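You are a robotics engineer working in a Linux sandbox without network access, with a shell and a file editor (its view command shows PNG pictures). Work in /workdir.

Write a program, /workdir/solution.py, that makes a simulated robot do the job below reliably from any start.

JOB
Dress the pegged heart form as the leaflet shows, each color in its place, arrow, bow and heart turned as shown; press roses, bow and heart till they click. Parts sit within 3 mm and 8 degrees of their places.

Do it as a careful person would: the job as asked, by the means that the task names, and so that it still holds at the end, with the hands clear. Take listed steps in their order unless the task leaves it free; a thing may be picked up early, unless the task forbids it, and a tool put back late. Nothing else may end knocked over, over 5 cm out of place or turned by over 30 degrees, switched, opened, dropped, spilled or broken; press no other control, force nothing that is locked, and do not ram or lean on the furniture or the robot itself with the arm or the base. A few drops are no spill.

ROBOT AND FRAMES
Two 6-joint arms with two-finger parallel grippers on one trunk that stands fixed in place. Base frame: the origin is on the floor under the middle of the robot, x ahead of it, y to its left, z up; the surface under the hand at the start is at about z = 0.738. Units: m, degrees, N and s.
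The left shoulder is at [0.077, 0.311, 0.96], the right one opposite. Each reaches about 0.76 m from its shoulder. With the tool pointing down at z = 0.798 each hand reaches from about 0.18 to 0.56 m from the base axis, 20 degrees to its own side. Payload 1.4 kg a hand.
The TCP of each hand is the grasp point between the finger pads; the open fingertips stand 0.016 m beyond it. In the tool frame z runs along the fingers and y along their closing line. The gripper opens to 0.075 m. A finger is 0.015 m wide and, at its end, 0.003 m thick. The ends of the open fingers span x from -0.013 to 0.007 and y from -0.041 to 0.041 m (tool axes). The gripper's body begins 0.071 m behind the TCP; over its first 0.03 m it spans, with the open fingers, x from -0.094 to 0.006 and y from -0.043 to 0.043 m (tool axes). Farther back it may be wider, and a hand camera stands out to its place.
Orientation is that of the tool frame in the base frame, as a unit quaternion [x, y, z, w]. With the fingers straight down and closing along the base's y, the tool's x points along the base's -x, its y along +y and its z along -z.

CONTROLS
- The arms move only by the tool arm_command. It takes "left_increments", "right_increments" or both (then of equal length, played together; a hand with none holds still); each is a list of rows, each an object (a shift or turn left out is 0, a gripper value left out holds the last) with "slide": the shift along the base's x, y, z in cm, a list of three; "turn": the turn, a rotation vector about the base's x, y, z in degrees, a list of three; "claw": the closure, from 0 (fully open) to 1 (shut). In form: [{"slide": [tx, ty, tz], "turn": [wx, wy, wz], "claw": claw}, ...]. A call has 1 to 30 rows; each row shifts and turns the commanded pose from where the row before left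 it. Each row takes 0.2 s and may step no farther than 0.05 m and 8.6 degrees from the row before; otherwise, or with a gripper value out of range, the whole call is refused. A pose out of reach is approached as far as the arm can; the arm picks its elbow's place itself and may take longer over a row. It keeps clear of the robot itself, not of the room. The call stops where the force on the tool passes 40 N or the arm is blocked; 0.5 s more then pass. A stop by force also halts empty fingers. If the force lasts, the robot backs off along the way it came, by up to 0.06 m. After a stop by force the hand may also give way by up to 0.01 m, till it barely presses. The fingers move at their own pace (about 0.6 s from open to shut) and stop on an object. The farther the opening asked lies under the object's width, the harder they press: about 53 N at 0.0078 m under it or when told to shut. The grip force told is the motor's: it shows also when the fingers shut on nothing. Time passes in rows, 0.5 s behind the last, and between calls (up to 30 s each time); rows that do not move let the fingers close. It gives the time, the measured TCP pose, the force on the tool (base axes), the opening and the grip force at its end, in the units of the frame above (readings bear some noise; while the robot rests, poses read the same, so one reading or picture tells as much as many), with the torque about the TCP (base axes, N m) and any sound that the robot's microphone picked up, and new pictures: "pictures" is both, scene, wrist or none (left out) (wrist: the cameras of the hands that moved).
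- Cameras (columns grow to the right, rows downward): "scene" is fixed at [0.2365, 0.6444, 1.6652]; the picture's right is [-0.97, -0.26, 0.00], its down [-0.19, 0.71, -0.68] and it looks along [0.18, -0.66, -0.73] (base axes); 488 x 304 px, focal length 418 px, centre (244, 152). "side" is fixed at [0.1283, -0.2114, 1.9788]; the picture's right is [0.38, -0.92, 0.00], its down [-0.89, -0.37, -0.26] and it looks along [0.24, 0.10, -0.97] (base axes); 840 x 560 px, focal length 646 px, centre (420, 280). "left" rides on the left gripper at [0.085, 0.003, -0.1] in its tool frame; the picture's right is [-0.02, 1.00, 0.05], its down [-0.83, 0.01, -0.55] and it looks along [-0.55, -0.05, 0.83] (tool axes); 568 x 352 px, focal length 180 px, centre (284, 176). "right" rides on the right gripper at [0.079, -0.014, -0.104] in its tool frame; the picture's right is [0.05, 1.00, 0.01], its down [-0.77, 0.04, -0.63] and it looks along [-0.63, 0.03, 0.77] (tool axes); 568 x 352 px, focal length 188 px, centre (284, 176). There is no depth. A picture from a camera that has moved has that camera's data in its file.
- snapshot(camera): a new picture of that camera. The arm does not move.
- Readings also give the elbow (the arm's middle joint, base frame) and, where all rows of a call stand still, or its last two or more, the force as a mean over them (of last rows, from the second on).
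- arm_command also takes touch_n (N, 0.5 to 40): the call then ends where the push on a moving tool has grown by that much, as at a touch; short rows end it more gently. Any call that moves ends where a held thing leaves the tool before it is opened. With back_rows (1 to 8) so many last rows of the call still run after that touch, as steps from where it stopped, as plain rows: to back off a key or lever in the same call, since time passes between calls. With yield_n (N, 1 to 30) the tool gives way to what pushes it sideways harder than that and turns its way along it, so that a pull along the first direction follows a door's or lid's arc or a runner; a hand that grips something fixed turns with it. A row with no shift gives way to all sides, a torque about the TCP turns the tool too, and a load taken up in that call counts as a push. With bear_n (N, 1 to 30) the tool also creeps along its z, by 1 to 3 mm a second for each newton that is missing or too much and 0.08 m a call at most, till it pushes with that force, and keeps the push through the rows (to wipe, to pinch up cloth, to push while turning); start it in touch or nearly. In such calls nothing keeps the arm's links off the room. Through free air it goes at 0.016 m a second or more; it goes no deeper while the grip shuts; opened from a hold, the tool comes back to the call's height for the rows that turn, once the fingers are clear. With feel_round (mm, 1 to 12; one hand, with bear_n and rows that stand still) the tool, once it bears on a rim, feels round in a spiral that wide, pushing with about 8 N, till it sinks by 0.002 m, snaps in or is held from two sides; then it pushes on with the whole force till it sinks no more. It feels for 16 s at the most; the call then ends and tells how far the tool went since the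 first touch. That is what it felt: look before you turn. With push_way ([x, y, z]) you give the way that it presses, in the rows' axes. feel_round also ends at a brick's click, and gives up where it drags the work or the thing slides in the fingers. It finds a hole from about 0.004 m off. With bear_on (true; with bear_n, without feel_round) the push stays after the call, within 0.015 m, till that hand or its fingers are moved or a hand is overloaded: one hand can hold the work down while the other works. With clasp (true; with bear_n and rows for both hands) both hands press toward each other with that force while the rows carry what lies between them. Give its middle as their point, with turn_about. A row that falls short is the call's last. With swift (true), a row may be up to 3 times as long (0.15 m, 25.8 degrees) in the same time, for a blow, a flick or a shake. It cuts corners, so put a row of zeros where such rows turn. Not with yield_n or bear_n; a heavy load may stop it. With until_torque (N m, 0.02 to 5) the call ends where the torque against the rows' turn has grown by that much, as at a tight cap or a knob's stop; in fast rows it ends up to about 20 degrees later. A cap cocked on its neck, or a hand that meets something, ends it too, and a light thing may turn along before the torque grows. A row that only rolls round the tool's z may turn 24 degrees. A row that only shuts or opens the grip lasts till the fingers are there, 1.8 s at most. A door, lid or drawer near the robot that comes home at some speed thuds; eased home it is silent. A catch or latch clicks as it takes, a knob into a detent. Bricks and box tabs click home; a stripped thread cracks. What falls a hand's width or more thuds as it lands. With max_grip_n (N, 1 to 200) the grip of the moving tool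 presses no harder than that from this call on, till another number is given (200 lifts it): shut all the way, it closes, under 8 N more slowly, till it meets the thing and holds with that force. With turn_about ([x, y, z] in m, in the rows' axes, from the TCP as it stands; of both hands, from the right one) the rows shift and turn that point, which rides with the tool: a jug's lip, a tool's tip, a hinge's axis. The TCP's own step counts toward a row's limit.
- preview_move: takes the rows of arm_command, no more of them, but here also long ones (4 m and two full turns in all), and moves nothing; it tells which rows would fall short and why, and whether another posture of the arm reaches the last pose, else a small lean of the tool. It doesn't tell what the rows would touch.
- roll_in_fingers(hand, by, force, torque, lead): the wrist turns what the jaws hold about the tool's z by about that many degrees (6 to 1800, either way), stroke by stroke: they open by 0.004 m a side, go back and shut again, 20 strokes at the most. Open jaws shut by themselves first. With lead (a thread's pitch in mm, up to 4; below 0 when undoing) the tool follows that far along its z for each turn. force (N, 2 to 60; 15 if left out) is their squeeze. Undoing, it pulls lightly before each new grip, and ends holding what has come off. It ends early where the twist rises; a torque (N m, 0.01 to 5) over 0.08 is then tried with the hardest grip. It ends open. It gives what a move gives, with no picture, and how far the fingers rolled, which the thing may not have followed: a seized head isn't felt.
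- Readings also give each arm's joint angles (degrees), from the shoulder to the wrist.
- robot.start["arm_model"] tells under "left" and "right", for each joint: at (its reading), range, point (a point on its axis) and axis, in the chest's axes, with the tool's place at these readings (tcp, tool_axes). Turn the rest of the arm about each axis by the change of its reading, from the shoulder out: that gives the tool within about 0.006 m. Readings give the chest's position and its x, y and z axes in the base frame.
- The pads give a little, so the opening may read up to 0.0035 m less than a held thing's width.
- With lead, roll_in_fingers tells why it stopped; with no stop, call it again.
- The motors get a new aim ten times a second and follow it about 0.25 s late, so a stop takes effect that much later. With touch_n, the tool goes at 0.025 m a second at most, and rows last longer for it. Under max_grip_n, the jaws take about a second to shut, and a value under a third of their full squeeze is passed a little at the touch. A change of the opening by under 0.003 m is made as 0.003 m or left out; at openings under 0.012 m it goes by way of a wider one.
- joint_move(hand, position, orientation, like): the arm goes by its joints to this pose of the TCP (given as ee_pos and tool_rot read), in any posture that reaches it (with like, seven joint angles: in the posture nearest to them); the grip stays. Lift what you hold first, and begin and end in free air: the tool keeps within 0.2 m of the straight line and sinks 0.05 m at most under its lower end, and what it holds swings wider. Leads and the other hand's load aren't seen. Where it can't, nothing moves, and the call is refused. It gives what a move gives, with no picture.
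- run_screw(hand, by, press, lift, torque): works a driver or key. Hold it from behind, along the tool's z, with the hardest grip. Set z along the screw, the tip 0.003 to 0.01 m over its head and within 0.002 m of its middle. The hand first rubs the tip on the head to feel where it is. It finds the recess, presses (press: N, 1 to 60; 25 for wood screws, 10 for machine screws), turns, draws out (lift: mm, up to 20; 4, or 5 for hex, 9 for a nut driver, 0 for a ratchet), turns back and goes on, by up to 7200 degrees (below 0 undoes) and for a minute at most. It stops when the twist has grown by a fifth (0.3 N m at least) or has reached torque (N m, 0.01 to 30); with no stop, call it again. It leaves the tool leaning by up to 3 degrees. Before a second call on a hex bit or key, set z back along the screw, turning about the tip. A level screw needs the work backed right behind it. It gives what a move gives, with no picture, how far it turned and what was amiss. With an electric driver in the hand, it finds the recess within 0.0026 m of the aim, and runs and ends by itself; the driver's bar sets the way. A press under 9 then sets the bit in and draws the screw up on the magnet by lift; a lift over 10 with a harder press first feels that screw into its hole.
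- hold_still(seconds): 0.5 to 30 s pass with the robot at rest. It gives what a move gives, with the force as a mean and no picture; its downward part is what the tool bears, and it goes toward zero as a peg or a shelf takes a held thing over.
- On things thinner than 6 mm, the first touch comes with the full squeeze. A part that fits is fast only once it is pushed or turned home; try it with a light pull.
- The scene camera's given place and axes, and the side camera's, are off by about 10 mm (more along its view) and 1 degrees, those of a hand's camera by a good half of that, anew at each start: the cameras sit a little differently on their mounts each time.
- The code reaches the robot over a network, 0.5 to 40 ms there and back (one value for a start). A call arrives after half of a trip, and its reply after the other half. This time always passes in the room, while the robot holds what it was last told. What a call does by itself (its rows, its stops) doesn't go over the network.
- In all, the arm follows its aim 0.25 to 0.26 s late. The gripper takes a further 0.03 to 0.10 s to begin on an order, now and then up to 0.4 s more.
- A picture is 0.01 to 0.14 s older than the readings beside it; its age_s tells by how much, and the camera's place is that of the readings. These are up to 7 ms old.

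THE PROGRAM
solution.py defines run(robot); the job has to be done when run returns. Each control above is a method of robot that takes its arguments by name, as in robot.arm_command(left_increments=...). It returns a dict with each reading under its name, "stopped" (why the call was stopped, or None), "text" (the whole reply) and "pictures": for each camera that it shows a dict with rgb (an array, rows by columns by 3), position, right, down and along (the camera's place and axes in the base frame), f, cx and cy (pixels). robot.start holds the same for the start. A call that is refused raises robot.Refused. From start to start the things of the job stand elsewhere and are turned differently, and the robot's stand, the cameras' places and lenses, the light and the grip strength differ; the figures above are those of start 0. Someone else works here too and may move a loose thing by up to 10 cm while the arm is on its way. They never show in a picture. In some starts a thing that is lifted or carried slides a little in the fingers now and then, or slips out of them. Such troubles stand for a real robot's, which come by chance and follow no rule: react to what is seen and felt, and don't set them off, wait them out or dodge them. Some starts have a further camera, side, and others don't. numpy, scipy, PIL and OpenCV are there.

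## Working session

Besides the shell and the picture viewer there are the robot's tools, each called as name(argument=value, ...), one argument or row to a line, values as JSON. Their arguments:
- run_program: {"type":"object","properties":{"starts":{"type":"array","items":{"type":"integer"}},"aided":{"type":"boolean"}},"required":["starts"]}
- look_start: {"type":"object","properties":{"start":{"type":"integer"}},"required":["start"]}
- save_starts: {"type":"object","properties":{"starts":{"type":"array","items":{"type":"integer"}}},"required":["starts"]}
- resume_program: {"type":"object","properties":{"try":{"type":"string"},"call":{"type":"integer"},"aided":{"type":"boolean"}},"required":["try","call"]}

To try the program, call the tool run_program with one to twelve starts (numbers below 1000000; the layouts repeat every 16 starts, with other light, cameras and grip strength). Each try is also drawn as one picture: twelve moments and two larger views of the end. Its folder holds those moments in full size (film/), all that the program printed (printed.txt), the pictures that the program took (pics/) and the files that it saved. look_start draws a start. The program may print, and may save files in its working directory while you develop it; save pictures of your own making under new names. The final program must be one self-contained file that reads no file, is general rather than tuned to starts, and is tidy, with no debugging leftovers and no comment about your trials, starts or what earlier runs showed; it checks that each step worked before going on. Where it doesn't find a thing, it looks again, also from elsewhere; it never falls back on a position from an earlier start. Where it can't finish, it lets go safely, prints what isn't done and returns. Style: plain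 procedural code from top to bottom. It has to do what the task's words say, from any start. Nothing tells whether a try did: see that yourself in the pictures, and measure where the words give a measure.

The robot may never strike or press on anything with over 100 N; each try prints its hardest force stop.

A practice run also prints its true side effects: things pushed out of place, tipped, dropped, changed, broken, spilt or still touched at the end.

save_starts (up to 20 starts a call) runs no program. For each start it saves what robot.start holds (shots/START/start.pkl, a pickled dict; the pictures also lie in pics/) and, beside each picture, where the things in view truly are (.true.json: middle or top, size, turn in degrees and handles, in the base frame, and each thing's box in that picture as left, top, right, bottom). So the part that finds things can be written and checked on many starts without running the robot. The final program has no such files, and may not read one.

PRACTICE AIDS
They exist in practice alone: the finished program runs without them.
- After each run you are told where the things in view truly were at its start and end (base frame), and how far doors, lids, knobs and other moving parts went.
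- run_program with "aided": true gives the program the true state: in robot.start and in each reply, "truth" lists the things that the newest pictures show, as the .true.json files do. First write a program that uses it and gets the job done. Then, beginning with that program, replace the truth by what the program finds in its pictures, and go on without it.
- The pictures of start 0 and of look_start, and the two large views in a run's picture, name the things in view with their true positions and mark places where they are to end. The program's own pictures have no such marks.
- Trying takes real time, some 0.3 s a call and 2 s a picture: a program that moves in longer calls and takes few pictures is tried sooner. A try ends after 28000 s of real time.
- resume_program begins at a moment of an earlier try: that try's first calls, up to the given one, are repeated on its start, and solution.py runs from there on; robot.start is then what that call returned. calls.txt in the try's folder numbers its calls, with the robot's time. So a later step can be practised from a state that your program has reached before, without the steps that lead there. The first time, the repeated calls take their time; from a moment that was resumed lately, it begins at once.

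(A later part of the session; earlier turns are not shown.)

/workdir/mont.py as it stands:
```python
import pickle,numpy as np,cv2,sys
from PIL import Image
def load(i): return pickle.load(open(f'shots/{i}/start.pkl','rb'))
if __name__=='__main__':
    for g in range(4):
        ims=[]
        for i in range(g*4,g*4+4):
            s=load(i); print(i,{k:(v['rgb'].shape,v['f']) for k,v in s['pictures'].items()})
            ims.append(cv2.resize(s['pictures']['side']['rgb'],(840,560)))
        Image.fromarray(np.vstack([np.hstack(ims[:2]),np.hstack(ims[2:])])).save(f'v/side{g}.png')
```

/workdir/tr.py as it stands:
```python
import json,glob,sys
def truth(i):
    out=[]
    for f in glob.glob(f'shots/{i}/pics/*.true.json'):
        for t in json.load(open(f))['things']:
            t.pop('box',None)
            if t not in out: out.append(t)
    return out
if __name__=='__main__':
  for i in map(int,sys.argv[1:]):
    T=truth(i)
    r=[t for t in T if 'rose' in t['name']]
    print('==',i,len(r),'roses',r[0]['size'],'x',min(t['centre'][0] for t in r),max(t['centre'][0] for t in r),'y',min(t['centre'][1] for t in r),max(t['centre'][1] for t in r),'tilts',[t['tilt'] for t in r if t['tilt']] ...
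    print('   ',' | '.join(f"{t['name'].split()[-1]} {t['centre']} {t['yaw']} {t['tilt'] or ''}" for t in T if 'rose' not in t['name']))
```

```bash
cd /workdir; cat > leaf.py <<'E'
from mont import *
q={13:[(441,-4),(706,86),(633,249),(405,166)],4:[(365,-18),(627,98),(551,266),(331,143)],2:[(599,78),(809,225),(688,326),(521,199)],11:[(303,53),(518,40),(516,168),(323,182)]}
ims=[]
for i,c in q.items():
    im=load(i)['pictures']['side']['rgb']
    H=cv2.getPerspectiveTransform(np.float32(c),np.float32([(0,0),(900,0),(900,620),(0,620)]))
    ims.append(cv2.warpPerspective(im,H,(900,620),flags=cv2.INTER_CUBIC))
Image.fromarray(np.vstack([np.hstack(ims[:2]),np.hstack(ims[2:])])).save('v/leaf.png')
E
python3 leaf.py
```

```text
(no output)
```

View /workdir/v/leaf.png

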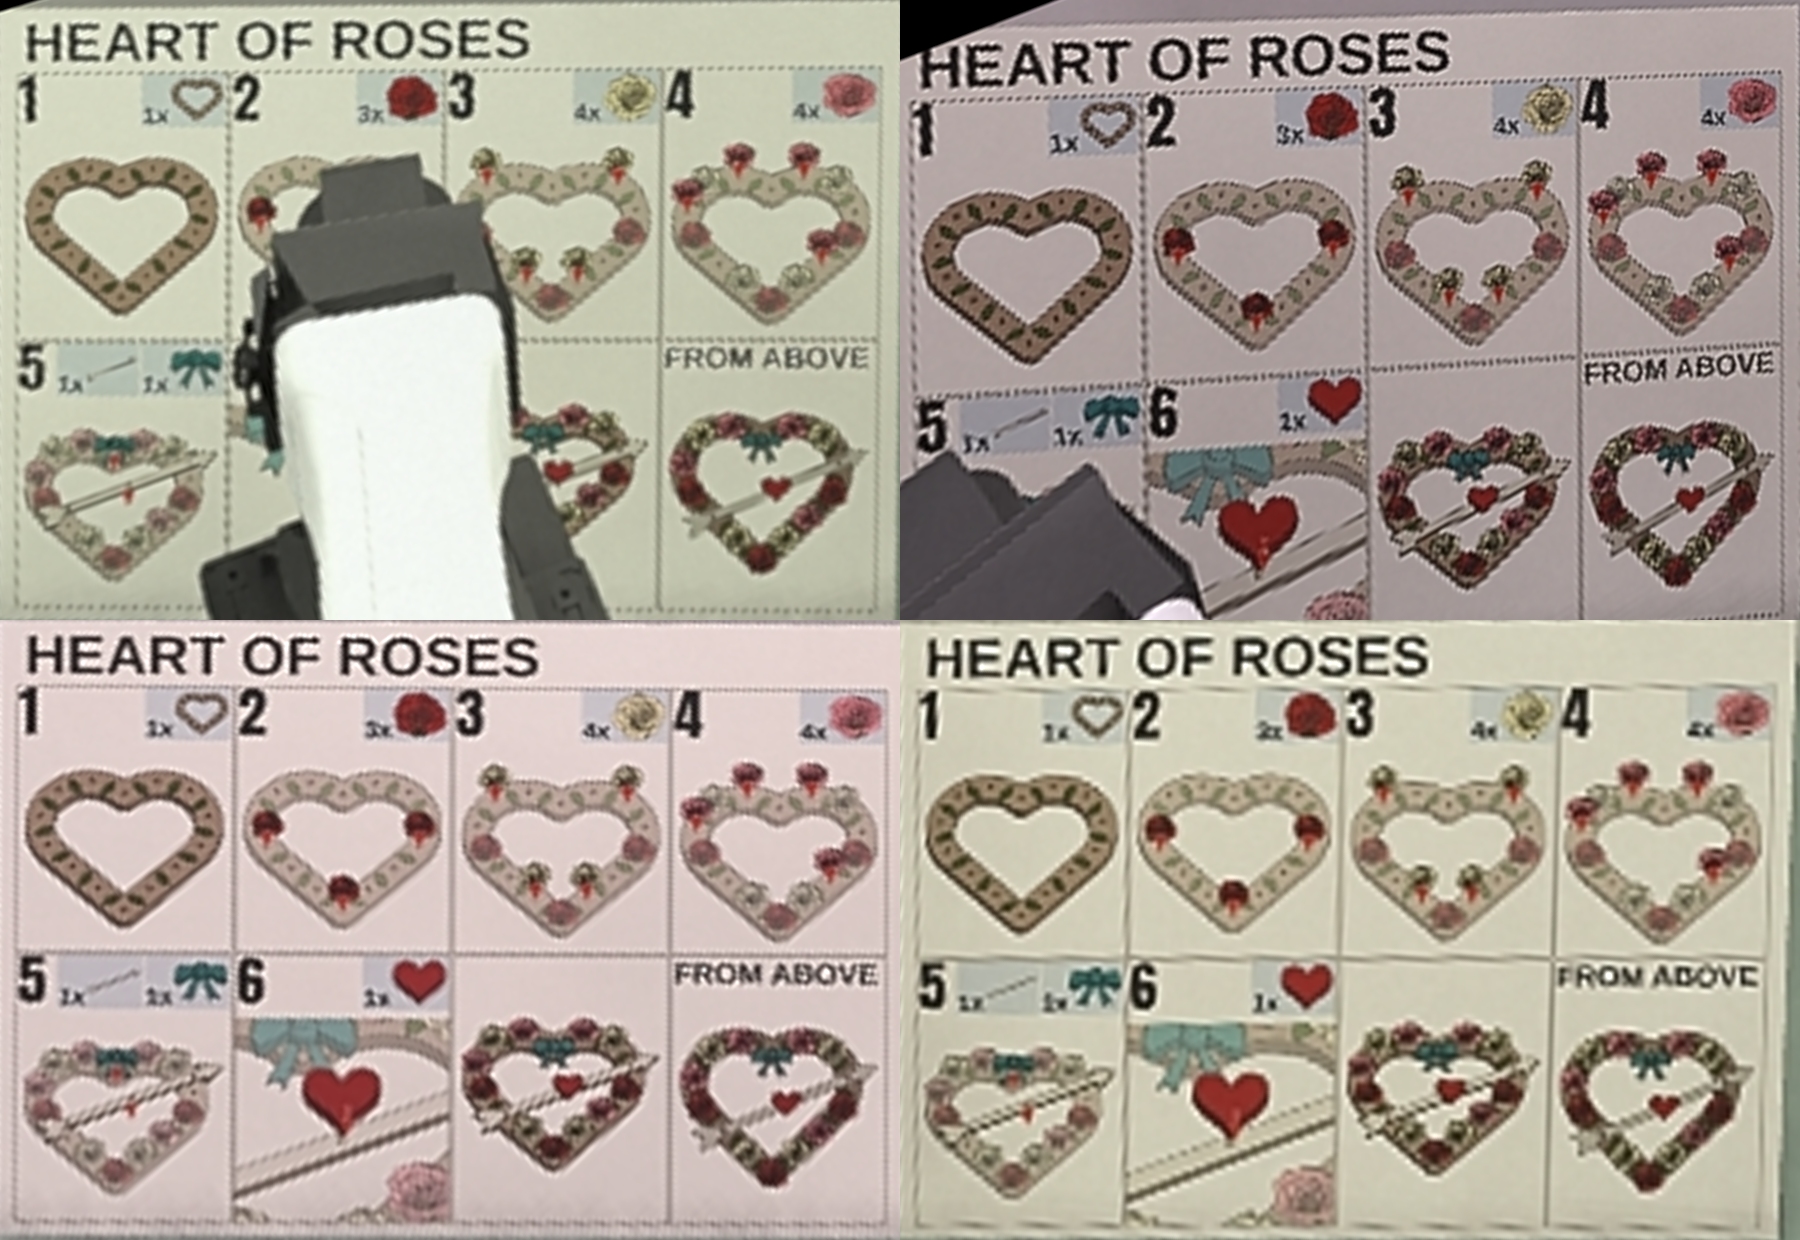

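save_starts(
  starts=[16,17,18,19,20,21,22,23,24,25,26,27,28,29,30,31,35,45,1003,77777],
)

```text
shots/16: start.pkl, pics/000_scene.true.json, pics/000_right.true.json, pics/000_left.true.json, pics/000_side.true.json
shots/17: start.pkl, pics/000_scene.true.json, pics/000_right.true.json, pics/000_left.true.json, pics/000_side.true.json
shots/18: start.pkl, pics/000_scene.true.json, pics/000_right.true.json, pics/000_left.true.json, pics/000_side.true.json
shots/19: start.pkl, pics/000_scene.true.json, pics/000_right.true.json, pics/000_left.true.json, pics/000_side.true.json
shots/20: start.pkl, pics/000_scene.true.json, pics/000_right.true.json, pics/000_left.true.json, pics/000_side.true.json
shots/21: start.pkl, pics/000_scene.true.json, pics/000_right.true.json, pics/000_left.true.json, pics/000_side.true.json
shots/22: start.pkl, pics/000_scene.true.json, pics/000_right.true.json, pics/000_left.true.json, pics/000_side.true.json
shots/23: start.pkl, pics/000_scene.true.json, pics/000_right.true.json, pics/000_left.true.json, pics/000_side.true.json
shots/24: start.pkl, pics/000_scene.true.json, pics/000_right.true.json, pics/000_left.true.json, pics/000_side.true.json
shots/25: start.pkl, pics/000_scene.true.json, pics/000_right.true.json, pics/000_left.true.json, pics/000_side.true.json
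shots/26: start.pkl, pics/000_scene.true.json, pics/000_right.true.json, pics/000_left.true.json, pics/000_side.true.json
shots/27: start.pkl, pics/000_scene.true.json, pics/000_right.true.json, pics/000_left.true.json, pics/000_side.true.json
shots/28: start.pkl, pics/000_scene.true.json, pics/000_right.true.json, pics/000_left.true.json, pics/000_side.true.json
shots/29: start.pkl, pics/000_scene.true.json, pics/000_right.true.json, pics/000_left.true.json, pics/000_side.true.json
shots/30: start.pkl, pics/000_scene.true.json, pics/000_right.true.json, pics/000_left.true.json, pics/000_side.true.json
shots/31: start.pkl, pics/000_scene.true.json, pics/000_right.true.json, pics/000_left.true.json, pics/000_side.true.json
shots/35: start.pkl, pics/000_scene.true.json, pics/000_right.true.json, pics/000_left.true.json, pics/000_side.true.json
shots/45: start.pkl, pics/000_scene.true.json, pics/000_right.true.json, pics/000_left.true.json, pics/000_side.true.json
shots/1003: start.pkl, pics/000_scene.true.json, pics/000_right.true.json, pics/000_left.true.json, pics/000_side.true.json
shots/77777: start.pkl, pics/000_scene.true.json, pics/000_right.true.json, pics/000_left.true.json, pics/000_side.true.json
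```

```bash
cd /workdir; python3 tr.py 16 17 19 35 29 45 1003 77777; python3 - <<'E'
from mont import *
from tr import truth
import os
for i in sorted(map(int,os.listdir('shots'))):
    s=load(i);T=truth(i)
    d=lambda t:min(np.hypot(t['centre'][0]-.06,t['centre'][1]-y) for y in(.3,-.3))
    r=sorted([round(float(d(t)),3) for t in T if 'rose' in t['name']])
    print(i,'side' in s['pictures'],len(r),r[0],r[-4:],[(t['name'].split()[-1],round(float(d(t)),2)) for t in T if t['name'].split()[-1] in('form','bow','heart','arrow')],[(t['name'].split()[-1],t['tilt'],t['centre'][:2]) for t in T if t['tilt']>10])
E
```

```text
== 16 11 roses [0.043, 0.043, 0.037] x 0.307 0.673 y -0.019 0.23 tilts []
    form [0.439, -0.225, 0.761] -104.0  | arrow [0.414, -0.603, 0.757] -45.0  | bow [0.468, -0.448, 0.755] -119.0  | heart [0.368, -0.436, 0.754] 29.0  | board [0.436, -0.214, 0.743] -99.0 
== 17 11 roses [0.047, 0.047, 0.04] x 0.344 0.663 y -0.011 0.254 tilts []
    form [0.487, -0.19, 0.764] -89.0  | arrow [0.484, -0.525, 0.759] 24.0  | bow [0.558, -0.409, 0.757] -108.0  | heart [0.362, -0.411, 0.756] -115.0  | board [0.484, -0.179, 0.744] -88.0 
== 19 11 roses [0.045, 0.045, 0.039] x 0.252 0.591 y 0.097 0.36 tilts [180]
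    form [0.357, -0.09, 0.764] -89.0  | arrow [0.283, -0.518, 0.758] -34.0 6 | bow [0.365, -0.347, 0.757] -123.0  | heart [0.217, -0.338, 0.757] 79.0  | board [0.35, -0.109, 0.745] -103.0 
== 35 11 roses [0.045, 0.045, 0.039] x 0.252 0.591 y 0.098 0.36 tilts [180]
    form [0.357, -0.09, 0.764] -89.0  | arrow [0.283, -0.518, 0.758] -34.0 6 | bow [0.365, -0.347, 0.757] -123.0  | heart [0.217, -0.338, 0.757] 79.0  | board [0.35, -0.109, 0.745] -103.0 
== 29 11 roses [0.043, 0.043, 0.037] x 0.229 0.523 y -0.153 0.121 tilts [180, 180]
    form [0.301, -0.311, 0.759] -119.0  | arrow [0.231, -0.739, 0.746] -11.0  | bow [0.327, -0.554, 0.753] -121.0  | heart [0.139, -0.563, 0.752] 116.0  | board [0.303, -0.326, 0.74] -101.0 
== 45 11 roses [0.043, 0.043, 0.037] x 0.229 0.523 y -0.153 0.121 tilts [180, 180]
    form [0.301, -0.311, 0.759] -119.0  | arrow [0.231, -0.739, 0.746] -11.0  | bow [0.327, -0.554, 0.753] -121.0  | heart [0.139, -0.563, 0.752] 116.0  | board [0.303, -0.326, 0.74] -101.0 
== 1003 11 roses [0.045, 0.045, 0.038] x 0.231 0.582 y 0.003 0.276 tilts [180]
    form [0.472, -0.129, 0.766] -80.0  | arrow [0.588, -0.518, 0.762] 165.0 5 | bow [0.592, -0.347, 0.76] -96.0  | heart [0.466, -0.412, 0.758] 4.0  | board [0.471, -0.146, 0.747] -76.0 
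== 77777 11 roses [0.047, 0.047, 0.04] x 0.344 0.663 y -0.011 0.254 tilts []
    form [0.487, -0.19, 0.764] -89.0  | arrow [0.484, -0.525, 0.759] 24.0  | bow [0.558, -0.409, 0.757] -108.0  | heart [0.362, -0.411, 0.756] -115.0  | board [0.484, -0.179, 0.744] -88.0 
0 True 11 0.353 [0.538, 0.544, 0.582, 0.674] [('form', 0.39), ('arrow', 0.47), ('bow', 0.43), ('heart', 0.34)] []
1 True 11 0.317 [0.518, 0.596, 0.611, 0.624] [('form', 0.44), ('arrow', 0.48), ('bow', 0.51), ('heart', 0.32)] []
2 True 11 0.348 [0.529, 0.572, 0.617, 0.642] [('form', 0.39), ('arrow', 0.5), ('bow', 0.49), ('heart', 0.36)] []
3 True 11 0.231 [0.41, 0.483, 0.487, 0.562] [('form', 0.36), ('arrow', 0.31), ('bow', 0.31), ('heart', 0.16)] [('rose', 180, [0.403, 0.36])]
4 True 11 0.266 [0.507, 0.516, 0.533, 0.588] [('form', 0.35), ('arrow', 0.3), ('bow', 0.53), ('heart', 0.23)] []
5 True 11 0.281 [0.524, 0.561, 0.596, 0.609] [('form', 0.44), ('arrow', 0.55), ('bow', 0.51), ('heart', 0.41)] []
6 True 11 0.196 [0.462, 0.497, 0.517, 0.57] [('form', 0.49), ('arrow', 0.58), ('bow', 0.55), ('heart', 0.35)] []
7 True 11 0.311 [0.528, 0.534, 0.592, 0.621] [('form', 0.43), ('arrow', 0.5), ('bow', 0.5), ('heart', 0.45)] []
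8 True 11 0.132 [0.293, 0.378, 0.45, 0.562] [('form', 0.52), ('arrow', 0.59), ('bow', 0.62), ('heart', 0.42)] []
9 True 11 0.26 [0.444, 0.454, 0.498, 0.557] [('form', 0.29), ('arrow', 0.5), ('bow', 0.4), ('heart', 0.37)] []
10 True 11 0.256 [0.402, 0.418, 0.462, 0.52] [('form', 0.34), ('arrow', 0.36), ('bow', 0.4), ('heart', 0.29)] []
11 True 11 0.191 [0.439, 0.461, 0.529, 0.531] [('form', 0.45), ('arrow', 0.57), ('bow', 0.53), ('heart', 0.42)] [('rose', 180, [0.249, 0.276])]
12 True 11 0.35 [0.526, 0.527, 0.591, 0.596] [('form', 0.33), ('arrow', 0.44), ('bow', 0.41), ('heart', 0.5)] [('rose', 180, [0.43, 0.154])]
13 True 11 0.306 [0.421, 0.443, 0.464, 0.508] [('form', 0.24), ('arrow', 0.47), ('bow', 0.37), ('heart', 0.27)] [('rose', 180, [0.359, 0.121]), ('rose', 180, [0.523, 0.091])]
14 True 11 0.288 [0.536, 0.576, 0.583, 0.589] [('form', 0.39), ('arrow', 0.33), ('bow', 0.38), ('heart', 0.3)] []
15 True 11 0.261 [0.445, 0.49, 0.526, 0.55] [('form', 0.43), ('arrow', 0.56), ('bow', 0.51), ('heart', 0.41)] []
16 True 11 0.353 [0.538, 0.544, 0.582, 0.674] [('form', 0.39), ('arrow', 0.47), ('bow', 0.43), ('heart', 0.34)] []
17 True 11 0.317 [0.518, 0.596, 0.611, 0.624] [('form', 0.44), ('arrow', 0.48), ('bow', 0.51), ('heart', 0.32)] []
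18 True 11 0.348 [0.529, 0.572, 0.617, 0.642] [('form', 0.39), ('arrow', 0.5), ('bow', 0.49), ('heart', 0.36)] []
19 True 11 0.231 [0.41, 0.483, 0.487, 0.562] [('form', 0.36), ('arrow', 0.31), ('bow', 0.31), ('heart', 0.16)] [('rose', 180, [0.403, 0.36])]
20 True 11 0.266 [0.507, 0.516, 0.533, 0.588] [('form', 0.35), ('arrow', 0.3), ('bow', 0.53), ('heart', 0.23)] []
21 True 11 0.281 [0.524, 0.561, 0.596, 0.609] [('form', 0.44), ('arrow', 0.55), ('bow', 0.51), ('heart', 0.41)] []
22 True 11 0.196 [0.462, 0.497, 0.517, 0.57] [('form', 0.49), ('arrow', 0.58), ('bow', 0.55), ('heart', 0.35)] []
23 True 11 0.311 [0.528, 0.534, 0.592, 0.621] [('form', 0.43), ('arrow', 0.5), ('bow', 0.5), ('heart', 0.45)] []
24 True 11 0.132 [0.293, 0.378, 0.45, 0.562] [('form', 0.52), ('arrow', 0.59), ('bow', 0.62), ('heart', 0.42)] []
25 True 11 0.26 [0.444, 0.454, 0.498, 0.557] [('form', 0.29), ('arrow', 0.5), ('bow', 0.4), ('heart', 0.37)] []
26 True 11 0.256 [0.402, 0.418, 0.463, 0.52] [('form', 0.34), ('arrow', 0.36), ('bow', 0.4), ('heart', 0.29)] []
27 True 11 0.191 [0.439, 0.461, 0.529, 0.531] [('form', 0.45), ('arrow', 0.57), ('bow', 0.53), ('heart', 0.42)] [('rose', 180, [0.249, 0.276])]
28 True 11 0.35 [0.526, 0.527, 0.591, 0.596] [('form', 0.33), ('arrow', 0.44), ('bow', 0.41), ('heart', 0.5)] [('rose', 180, [0.43, 0.154])]
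29 True 11 0.306 [0.421, 0.443, 0.464, 0.508] [('form', 0.24), ('arrow', 0.47), ('bow', 0.37), ('heart', 0.27)] [('rose', 180, [0.359, 0.121]), ('rose', 180, [0.523, 0.091])]
30 True 11 0.288 [0.536, 0.576, 0.583, 0.589] [('form', 0.39), ('arrow', 0.33), ('bow', 0.38), ('heart', 0.3)] []
31 True 11 0.261 [0.445, 0.49, 0.526, 0.55] [('form', 0.43), ('arrow', 0.56), ('bow', 0.51), ('heart', 0.41)] []
35 True 11 0.231 [0.409, 0.483, 0.487, 0.562] [('form', 0.36), ('arrow', 0.31), ('bow', 0.31), ('heart', 0.16)] [('rose', 180, [0.403, 0.36])]
45 True 11 0.306 [0.421, 0.443, 0.464, 0.508] [('form', 0.24), ('arrow', 0.47), ('bow', 0.37), ('heart', 0.27)] [('rose', 180, [0.359, 0.121]), ('rose', 180, [0.523, 0.091])]
1003 True 11 0.191 [0.439, 0.461, 0.529, 0.531] [('form', 0.45), ('arrow', 0.57), ('bow', 0.53), ('heart', 0.42)] [('rose', 180, [0.249, 0.276])]
77777 True 11 0.317 [0.518, 0.596, 0.611, 0.624] [('form', 0.44), ('arrow', 0.48), ('bow', 0.51), ('heart', 0.32)] []
```

```bash
cd /workdir; cat > solution.py <<'E'
import numpy as np, pickle, os, sys, time
from scipy.spatial.transform import Rotation as Rot
DOWN=np.diag([-1.,1,-1])
def ori(yaw,tilt):
    return Rot.from_euler('z',yaw,degrees=True).as_matrix()@Rot.from_euler('y',-tilt,degrees=True).as_matrix()@DOWN
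def run(robot):
    print(os.getcwd(), [a for a in dir(robot) if not a.startswith('_')])
    s=robot.start; log=[s]
    print(s.keys()); print(s.get('truth'))
    cmd={h:(np.array(s[h+'_ee_pos']),Rot.from_quat(s[h+'_tool_rot']).as_matrix()) for h in('left','right')}
    def go(h,p,R,claw=None,**k):
        p0,R0=cmd[h]; d=np.array(p)-p0; w=Rot.from_matrix(R@R0.T).as_rotvec(degrees=True)
        n=int(max(1,np.ceil(np.linalg.norm(d)/.03),np.ceil(np.linalg.norm(w)/8)))
        rows=[dict(slide=list(d*100/n),turn=list(w/n)) for _ in range(n)]
        if claw is not None: rows[0]['claw']=claw
        t=time.time()
        r=robot.arm_command(**{h+'_increments':rows},**k); cmd[h]=(np.array(p),R); log.append(r)
        print(h,n,'t',r['t'],'real',round(time.time()-t,2),'err',np.round((np.array(r[h+'_ee_pos'])-p)*1000,1),np.round((Rot.from_quat(r[h+'_tool_rot'])*Rot.from_matrix(R.T)).as_rotvec(degrees=True),1),r[h+'_ft_force'],r[h+'_joint angles'],r['stopped'])
        return r
    r=go('right',[.36,-.225,.90],ori(0,0),pictures='both'); print(r['text']); print(r.keys())
    go('right',[.46,-.225,.90],ori(0,-15),pictures='wrist')
    go('right',[.44,-.225,.84],ori(0,0),pictures='wrist')
    go('right',[.32,-.195,.81],ori(0,0),pictures='wrist')
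    go('right',[.32,-.195,.81],ori(0,25),pictures='wrist')
    go('right',[.32,-.195,.85],ori(0,0))
    go('right',[.307,-.019,.85],ori(45,0))
    go('right',[.307,-.019,.815],ori(45,0),pictures='wrist')
    go('right',[.307,-.019,.815],ori(45,25),pictures='wrist')
    go('right',[.307,-.019,.85],ori(45,0))
    go('right',[.468,-.448,.85],ori(-20,0))
    go('right',[.468,-.448,.80],ori(-20,0),pictures='wrist')
    go('right',[.368,-.436,.80],ori(-20,10),pictures='wrist')
    go('right',[.414,-.603,.80],ori(-45,10),pictures='wrist')
    go('right',[.414,-.603,.80],ori(30,10),pictures='wrist')
    for i in range(4): go('right',[.414+.002*(i+1),-.603,.80],ori(30,10))
    for i in range(4): go('right',[.422-.002*(i+1),-.603,.80],ori(30,10))
    go('right',[.414,-.603,.85],ori(30,10),claw=.5,pictures='wrist')
    go('right',[.414,-.603,.88],ori(30,10),claw=1,pictures='wrist')
    r=robot.preview_move(right_increments=[dict(slide=[30,0,0])]);print(r)
    r=robot.snapshot(camera='side');print(r.keys(),r['text']);log.append(r)
    pickle.dump(log,open('log.pkl','wb'))
E
```

```text
(no output)
```

run_program(
  starts=[0],
  aided=true,
)

```text
start 0: the program ran to its end; ended at 32 s after 27 calls; force stops 0; side effects: none; picture: runs/003_start0/film.png
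truly, at the start (base frame, m): pegged heart form middle [0.439, -0.225, 0.761], turned -104.0 degrees; cupid arrow middle [0.414, -0.603, 0.757], turned -45.0 degrees; pop-on rose middle [0.673, 0.02, 0.757], turned -16.0 degrees; pop-on rose middle [0.517, 0.12, 0.765], turned 49.0 degrees; pop-on rose middle [0.466, 0.075, 0.765], turned -39.0 degrees; pop-on rose middle [0.307, -0.019, 0.765], turned 101.0 degrees; pop-on rose middle [0.58, 0.139, 0.765], turned 92.0 degrees; pop-on rose middle [0.509, 0.004, 0.765], turned 112.0 degrees; pop-on rose middle [0.447, 0.154, 0.765], turned -172.0 degrees; pop-on rose middle [0.367, 0.056, 0.765], turned -142.0 degrees; pop-on rose middle [0.469, 0.23, 0.757], turned -117.0 degrees; pop-on rose middle [0.568, -0.017, 0.765], turned -125.0 degrees; pop-on rose middle [0.376, 0.142, 0.765], turned -144.0 degrees; ribbon bow middle [0.468, -0.448, 0.755], turned -119.0 degrees; pop-on heart middle [0.368, -0.436, 0.754], turned 29.0 degrees; wreath project board middle [0.436, -0.214, 0.743], turned -99.0 degrees
truly, at the end (base frame, m): pegged heart form middle [0.439, -0.225, 0.761], turned -104.0 degrees; cupid arrow middle [0.414, -0.603, 0.757], turned -45.0 degrees; pop-on rose middle [0.673, 0.02, 0.757], turned -16.0 degrees; pop-on rose middle [0.517, 0.12, 0.765], turned 49.0 degrees; pop-on rose middle [0.466, 0.075, 0.765], turned -39.0 degrees; pop-on rose middle [0.307, -0.019, 0.765], turned 101.0 degrees; pop-on rose middle [0.58, 0.139, 0.765], turned 92.0 degrees; pop-on rose middle [0.509, 0.004, 0.765], turned 112.0 degrees; pop-on rose middle [0.447, 0.154, 0.765], turned -172.0 degrees; pop-on rose middle [0.367, 0.056, 0.765], turned -142.0 degrees; pop-on rose middle [0.469, 0.23, 0.757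], turned -117.0 degrees; pop-on rose middle [0.568, -0.017, 0.765], turned -125.0 degrees; pop-on rose middle [0.376, 0.142, 0.765], turned -144.0 degrees; ribbon bow middle [0.468, -0.448, 0.755], turned -119.0 degrees; pop-on heart middle [0.368, -0.436, 0.754], turned 29.0 degrees; wreath project board middle [0.436, -0.214, 0.743], turned -99.0 degrees
rt by 0.218 m and 0.0 degrees; no clear posture reaches the last pose from here)', 'truth': [{'name': 'pegged heart form', 'centre': [0.439, -0.225, 0.761], 'size': [0.295, 0.274, 0.029], 'yaw': -104.0, 'tilt': 0, 'foot_top_z': [0.747, 0.775]}, {'name': 'cupid arrow', 'centre': [0.414, -0.603, 0.757], 'size': [0.322, 0.04, 0.02], 'yaw': -45.0, 'tilt': 0, 'foot_top_z': [0.747, 0.767]}, {'name': 'pop-on rose', 'centre': [0.673, 0.02, 0.757], 'size': [0.043, 0.043, 0.037], 'yaw': -16.0, 'tilt': 0, 'foot_top_z': [0.738, 0.775]}, {'name': 'pop-on rose', 'centre': [0.517, 0.12, 0.765], 'size': [0.043, 0.043, 0.037], 'yaw': 49.0, 'tilt': 0, 'foot_top_z': [0.747, 0.783]}, {'name': 'pop-on rose', 'centre': [0.466, 0.075, 0.765], 'size': [0.043, 0.043, 0.037], 'yaw': -39.0, 'tilt': 0, 'foot_top_z': [0.747, 0.783]}, {'name': 'pop-on rose', 'centre': [0.307, -0.019, 0.765], 'size': [0.043, 0.043, 0.037], 'yaw': 101.0, 'tilt': 0, 'foot_top_z': [0.747, 0.783]}, {'name': 'pop-on rose', 'centre': [0.58, 0.139, 0.765], 'size': [0.043, 0.043, 0.037], 'yaw': 92.0, 'tilt': 0, 'foot_top_z': [0.747, 0.783]}, {'name': 'pop-on rose', 'centre': [0.509, 0.004, 0.765], 'size': [0.043, 0.043, 0.037], 'yaw': 112.0, 'tilt': 0, 'foot_top_z': [0.747, 0.783]}, {'name': 'pop-on rose', 'centre': [0.447, 0.154, 0.765], 'size': [0.043, 0.043, 0.037], 'yaw': -172.0, 'tilt': 0, 'foot_top_z': [0.747, 0.783]}, {'name': 'pop-on rose', 'centre': [0.367, 0.056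, 0.765], 'size': [0.043, 0.043, 0.037], 'yaw': -142.0, 'tilt': 0, 'foot_top_z': [0.747, 0.783]}, {'name': 'pop-on rose', 'centre': [0.469, 0.23, 0.757], 'size': [0.043, 0.043, 0.037], 'yaw': -117.0, 'tilt': 0, 'foot_top_z': [0.738, 0.775]}, {'name': 'pop-on rose', 'centre': [0.568, -0.017, 0.765], 'size': [0.043, 0.043, 0.037], 'yaw': -125.0, 'tilt': 0, 'foot_top_z': [0.747, 0.783]}, {'name': 'pop-on rose', 'centre': [0.376, 0.142, 0.765], 'size': [0.043, 0.043, 0.037], 'yaw': -144.0, 'tilt': 0, 'foot_top_z': [0.747, 0.783]}, {'name': 'ribbon bow', 'centre': [0.468, -0.448, 0.755], 'size': [0.066, 0.053, 0.021], 'yaw': -119.0, 'tilt': 0, 'foot_top_z': [0.74, 0.769]}, {'name': 'pop-on heart', 'centre': [0.368, -0.436, 0.754], 'size': [0.046, 0.046, 0.014], 'yaw': 29.0, 'tilt': 0, 'foot_top_z': [0.747, 0.761]}, {'name': 'wreath project board', 'centre': [0.436, -0.214, 0.743], 'size': [0.791, 0.336, 0.008], 'yaw': -99.0, 'tilt': 0, 'foot_top_z': [0.738, 0.747]}], 'pictures': {}}
dict_keys(['stopped', 'text', 'taken', 'truth', 'pictures']) taken
```

```bash
cd /workdir; ls runs runs/003_start0 runs/003_start0/pics | tr '\n' ' '; cut -c1-260 runs/003_start0/printed.txt; head -5 runs/003_start0/calls.txt | cut -c1-300
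```

```text
runs: 003_start0  runs/003_start0: calls.txt film film.png log.pkl pics printed.txt solution.py  runs/003_start0/pics: 000_left.json 000_left.png 000_right.json 000_right.png 000_scene.json 000_scene.png 000_side.json 000_side.png 001_right.json 001_right.png 001_scene.json 001_scene.png 002_right.json 002_right.png 003_right.json 003_right.png 004_right.json 004_right.png 005_right.json 005_right.png 009_right.json 009_right.png 010_right.json 010_right.png 015_right.json 015_right.png 016_right.json 016_right.png 017_right.json 017_right.png 018_right.json 018_right.png 029_right.json 029_right.png 030_right.json 030_right.png 032_side.json 032_side.png /workdir/runs/003_start0 ['Refused', 'start']
dict_keys(['stopped', 'text', 't', 'left_ee_pos', 'left_tool_rot', 'left_ft_force', 'left_torque', 'left_gripper_width', 'left_finger_force', 'left_joint angles', 'left_elbow', 'right_ee_pos', 'right_tool_rot', 'right_ft_force', 'right_torque', 'right_gripper_
[{'name': 'pegged heart form', 'centre': [0.439, -0.225, 0.761], 'size': [0.295, 0.274, 0.029], 'yaw': -104.0, 'tilt': 0, 'foot_top_z': [0.747, 0.775]}, {'name': 'cupid arrow', 'centre': [0.414, -0.603, 0.757], 'size': [0.322, 0.04, 0.02], 'yaw': -45.0, 'tilt'
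right 5 t 1.6 real 1.17 err [-3.   4.1 10. ] [ 0.3  0.3 -1.1] [0.3, 0.0, 0.7] [12.7, 19.0, 0.0, 98.5, 62.8, 89.6, 13.9] None
t: 1.6
left_ee_pos: [0.2611, 0.4605, 0.9628]
left_tool_rot: [-0.004, 1.0, -0.001, -0.01]
left_ft_force: [-0.4, 0.2, -0.5]
left_torque: [0.01, -0.01, -0.01]
left_gripper_width: 0.0751
left_finger_force: 0.0
left_joint angles: [-33.0, 5.6, 0.0, 102.8, 72.6, 90.6, -32.5]
left_elbow: [0.0978, 0.325, 1.2229]
right_ee_pos: [0.357, -0.2209, 0.91]
right_tool_rot: [0.01, 1.0, 0.003, -0.003]
right_ft_force: [0.3, 0.0, 0.7]
right_torque: [0.05, 0.04, -0.02]
right_gripper_width: 0.0751
right_finger_force: 0.0
right_joint angles: [12.7, 19.0, 0.0, 98.5, 62.8, 89.6, 13.9]
right_elbow: [0.163, -0.277, 1.21]
right joints allow a turn about the tool's z of: [110.0, -130.0]
chest position: [0.0, 0.0, 0.96]
chest axes: [[1.0, 0.0, 0.0], [0.0, 1.0, 0.0], [0.0, 0.0, 1.0]]
dict_keys(['stopped', 'text', 't', 'left_ee_pos', 'left_tool_rot', 'left_ft_force', 'left_torque', 'left_gripper_width', 'left_finger_force', 'left_joint angles', 'left_elbow', 'right_ee_pos', 'right_tool_rot', 'right_ft_force', 'right_torque', 'right_gripper_
right 4 t 2.9 real 0.93 err [-18.5   1.   -0.9] [-0.3 -4.7 -0.2] [-4.7, 0.1, -0.6] [9.5, 49.8, 0.0, 54.5, 85.9, 88.5, 9.7] None
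right 3 t 4.1 real 0.81 err [-34.6  -1.   -2.3] [-0.   1.6  0.3] [2.9, 0.0, -0.9] [10.7, 35.0, 0.0, 92.0, 54.5, 89.7, 10.3] None
right 5 t 5.6 real 1.06 err [-23.8  -2.3  -2. ] [-0.2 -0.6  0.9] [1.6, 0.5, -0.6] [20.5, 18.4, 0.0, 125.3, 35.9, 90.4, 19.5] None
right 4 t 7.0 real 1.06 err [-28.1  -1.5  -3.2] [-0.2  0.5  1. ] [1.5, -0.2, -0.4] [27.0, 0.6, 0.0, 148.5, 8.7, 100.6, 23.8] None
right 4 t 8.3 real 0.73 err [-10.8   1.4  -1.2] [ 0.1 -6.5 -0.7] [-1.6, -0.3, -0.5] [21.1, 10.5, 0.0, 123.5, 40.0, 92.3, 21.7] None
right 6 t 10.1 real 0.91 err [-18.   -0.6   2.1] [ 3.  -3.5 -2. ] [-1.9, -1.6, -0.1] [50.2, 30.0, 0.0, 95.4, 50.0, 90.8, 7.3] None
right 2 t 11.0 real 0.76 err [-18.9  -0.5   9.3] [ 1.9 -2.6 -0.5] [-0.2, 0.4, 0.0] [50.5, 33.6, 0.0, 96.7, 46.5, 90.7, 5.9] None
right 4 t 12.6 real 1.14 err [-21.8  -3.   -4.3] [ 1.  -0.3 -0. ] [1.8, 2.6, 0.4] [51.3, 18.0, 0.0, 126.6, 9.5, 92.3, 6.0] None
right 4 t 13.9 real 0.75 err [-13.1   8.8   1. ] [ 4.7 -5.1 -0.2] [-2.0, -2.7, 0.1] [50.8, 30.2, 0.0, 95.2, 47.7, 91.0, 5.9] None
right 16 t 17.7 real 1.86 err [-17.5   0.    2.6] [-1.9 -4.3  1. ] [-4.4, 1.2, 0.1] [-20.5, 42.1, 0.0, 75.5, 57.8, 90.3, -1.5] None
right 2 t 18.6 real 0.81 err [-21.4  -0.1  10.4] [-1.3 -2.6  0.8] [-0.1, 0.8, 0.0] [-20.7, 46.2, 0.0, 78.5, 52.5, 90.3, -1.5] None
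right 4 t 20.0 real 0.94 err [-26.7   3.5  -3.3] [-0.   0.7 -0.6] [0.7, 0.9, -0.6] [-24.9, 22.8, 0.0, 121.1, 26.7, 89.6, -4.2] None
right 6 t 21.7 real 1.16 err [-14.8  -1.7   5.6] [-3.2 -4.   1.3] [-1.9, 2.0, 0.0] [-42.1, 44.2, 0.0, 83.0, 37.6, 90.0, 1.6] None
right 10 t 24.3 real 1.64 err [-21.6  -2.6   4.1] [ 0.7 -2.6 -3.2] [-3.4, 3.0, 0.1] [-41.7, 46.2, 0.0, 79.3, 49.2, 78.5, -68.1] None
right 1 t 25.0 real 0.36 err [-22.   -2.3   4.4] [ 0.8 -2.6 -1. ] [-3.9, 2.6, 0.4] [-41.6, 46.6, 0.0, 78.5, 50.2, 78.3, -70.1] None
right 1 t 25.8 real 0.35 err [-22.4  -3.2   3.9] [ 0.8 -2.6 -0.9] [-4.3, 3.0, 0.5] [-41.5, 47.0, 0.0, 77.8, 50.4, 78.3, -70.1] None
right 1 t 26.5 real 0.36 err [-22.3  -2.7   5. ] [ 0.7 -2.6 -0.7] [-3.6, 2.1, -0.5] [-41.3, 47.1, 0.0, 77.3, 50.7, 78.3, -70.1] None
right 1 t 27.3 real 0.35 err [-22.4  -2.6   4.7] [ 0.8 -2.5 -0.7] [-2.7, 2.5, 0.5] [-41.1, 47.4, 0.0, 76.8, 50.9, 78.3, -70.1] None
right 1 t 28.0 real 0.37 err [-20.3  -2.6   4.7] [ 0.8 -2.6 -0.6] [-2.0, 1.5, 1.1] [-41.1, 47.5, 0.0, 76.8, 50.9, 78.3, -70.1] None
right 1 t 28.8 real 0.36 err [-18.8  -3.    4.7] [ 0.7 -2.6 -0.7] [-0.4, 0.1, -0.5] [-41.2, 47.4, 0.0, 76.8, 50.9, 78.3, -70.1] None
right 1 t 29.5 real 0.35 err [-17.5  -3.1   4.6] [ 0.7 -2.6 -0.7] [0.0, -0.5, 0.7] [-41.3, 47.4, 0.0, 76.9, 50.9, 78.3, -70.1] None
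right 1 t 30.2 real 0.42 err [-17.1  -2.7   3.7] [ 0.9 -2.5 -0.7] [2.0, -1.1, 0.9] [-41.3, 47.4, 0.0, 77.2, 50.8, 78.3, -70.3] None
right 2 t 31.2 real 0.68 err [-20.5   0.6 -16.2] [ 1.7 -1.8 -0.6] [0.0, 0.6, -1.1] [-41.4, 44.9, 0.0, 74.4, 57.0, 78.2, -70.4] None
right 2 t 32.2 real 0.68 err [-21.9   1.7 -16. ] [ 2.  -1.1 -0.4] [-1.5, 1.0, -1.0] [-41.4, 43.7, 0.0, 69.4, 64.1, 78.2, -70.5] None
{'stopped': None, 'text': 'right hand would fall short: row 1 (row 1: joint 4 at its end (1 is at the shoulder); short by 0.218 m and 0.0 degrees; no clear posture reaches the last pose from here)', 'right hand would fall short': 'row 1 (row 1: joint 4 at its 
dict_keys(['stopped', 'text', 'taken', 'truth', 'pictures']) taken
1 1.6 s arm_command
2 2.9 s arm_command
3 4.1 s arm_command
4 5.6 s arm_command
5 7.0 s arm_command
```

View /workdir/runs/003_start0/film.png

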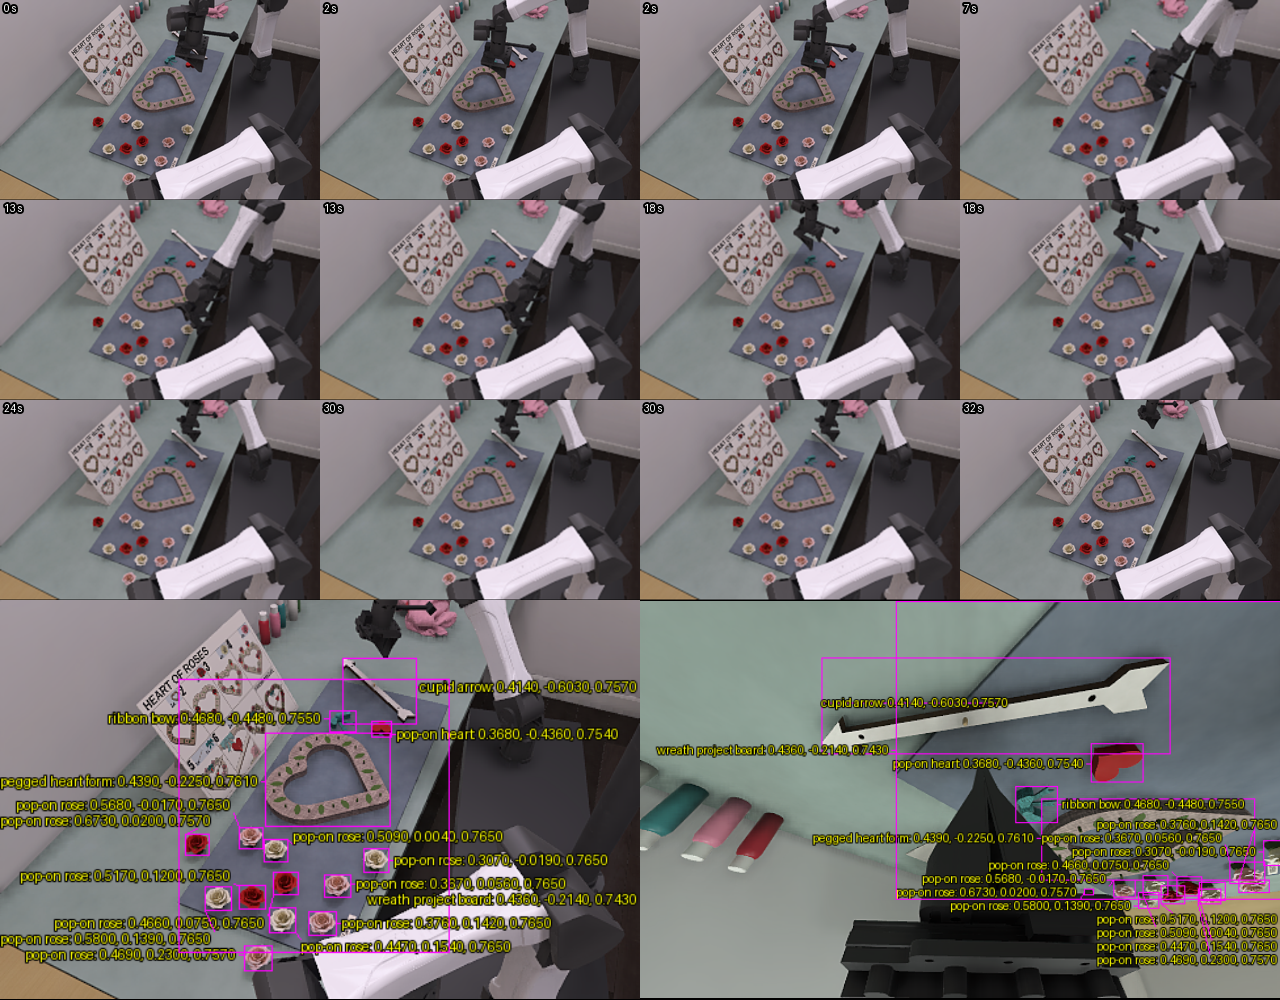

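```bash
cd /workdir; cat > m.py <<'E'
import sys,numpy as np,cv2
from PIL import Image
def mont(ims,cols,out,scale=1.0):
    ims=[np.array(Image.open(i).convert('RGB')) if isinstance(i,str) else i for i in ims]
    ims=[np.dstack([i]*3) if i.ndim==2 else i for i in ims]
    if scale!=1: ims=[cv2.resize(i,None,fx=scale,fy=scale,interpolation=cv2.INTER_CUBIC if scale>1 else cv2.INTER_AREA) for i in ims]
    h=max(i.shape[0] for i in ims);w=max(i.shape[1] for i in ims)
    rows=(len(ims)+cols-1)//cols
    o=np.zeros((rows*h,cols*w,3),np.uint8)
    for k,i in enumerate(ims): o[k//cols*h:k//cols*h+i.shape[0],k%cols*w:k%cols*w+i.shape[1]]=i
    Image.fromarray(o).save(out)
if __name__=='__main__':
    mont(sys.argv[3:],int(sys.argv[1]),'/workdir/v/m.png',float(sys.argv[2]))
E
cd runs/003_start0/pics; python3 /workdir/m.py 3 1.1 00{1,3,4,9}_right.png 0{10,15,16,17,29}_right.png
```

```text
(no output)
```

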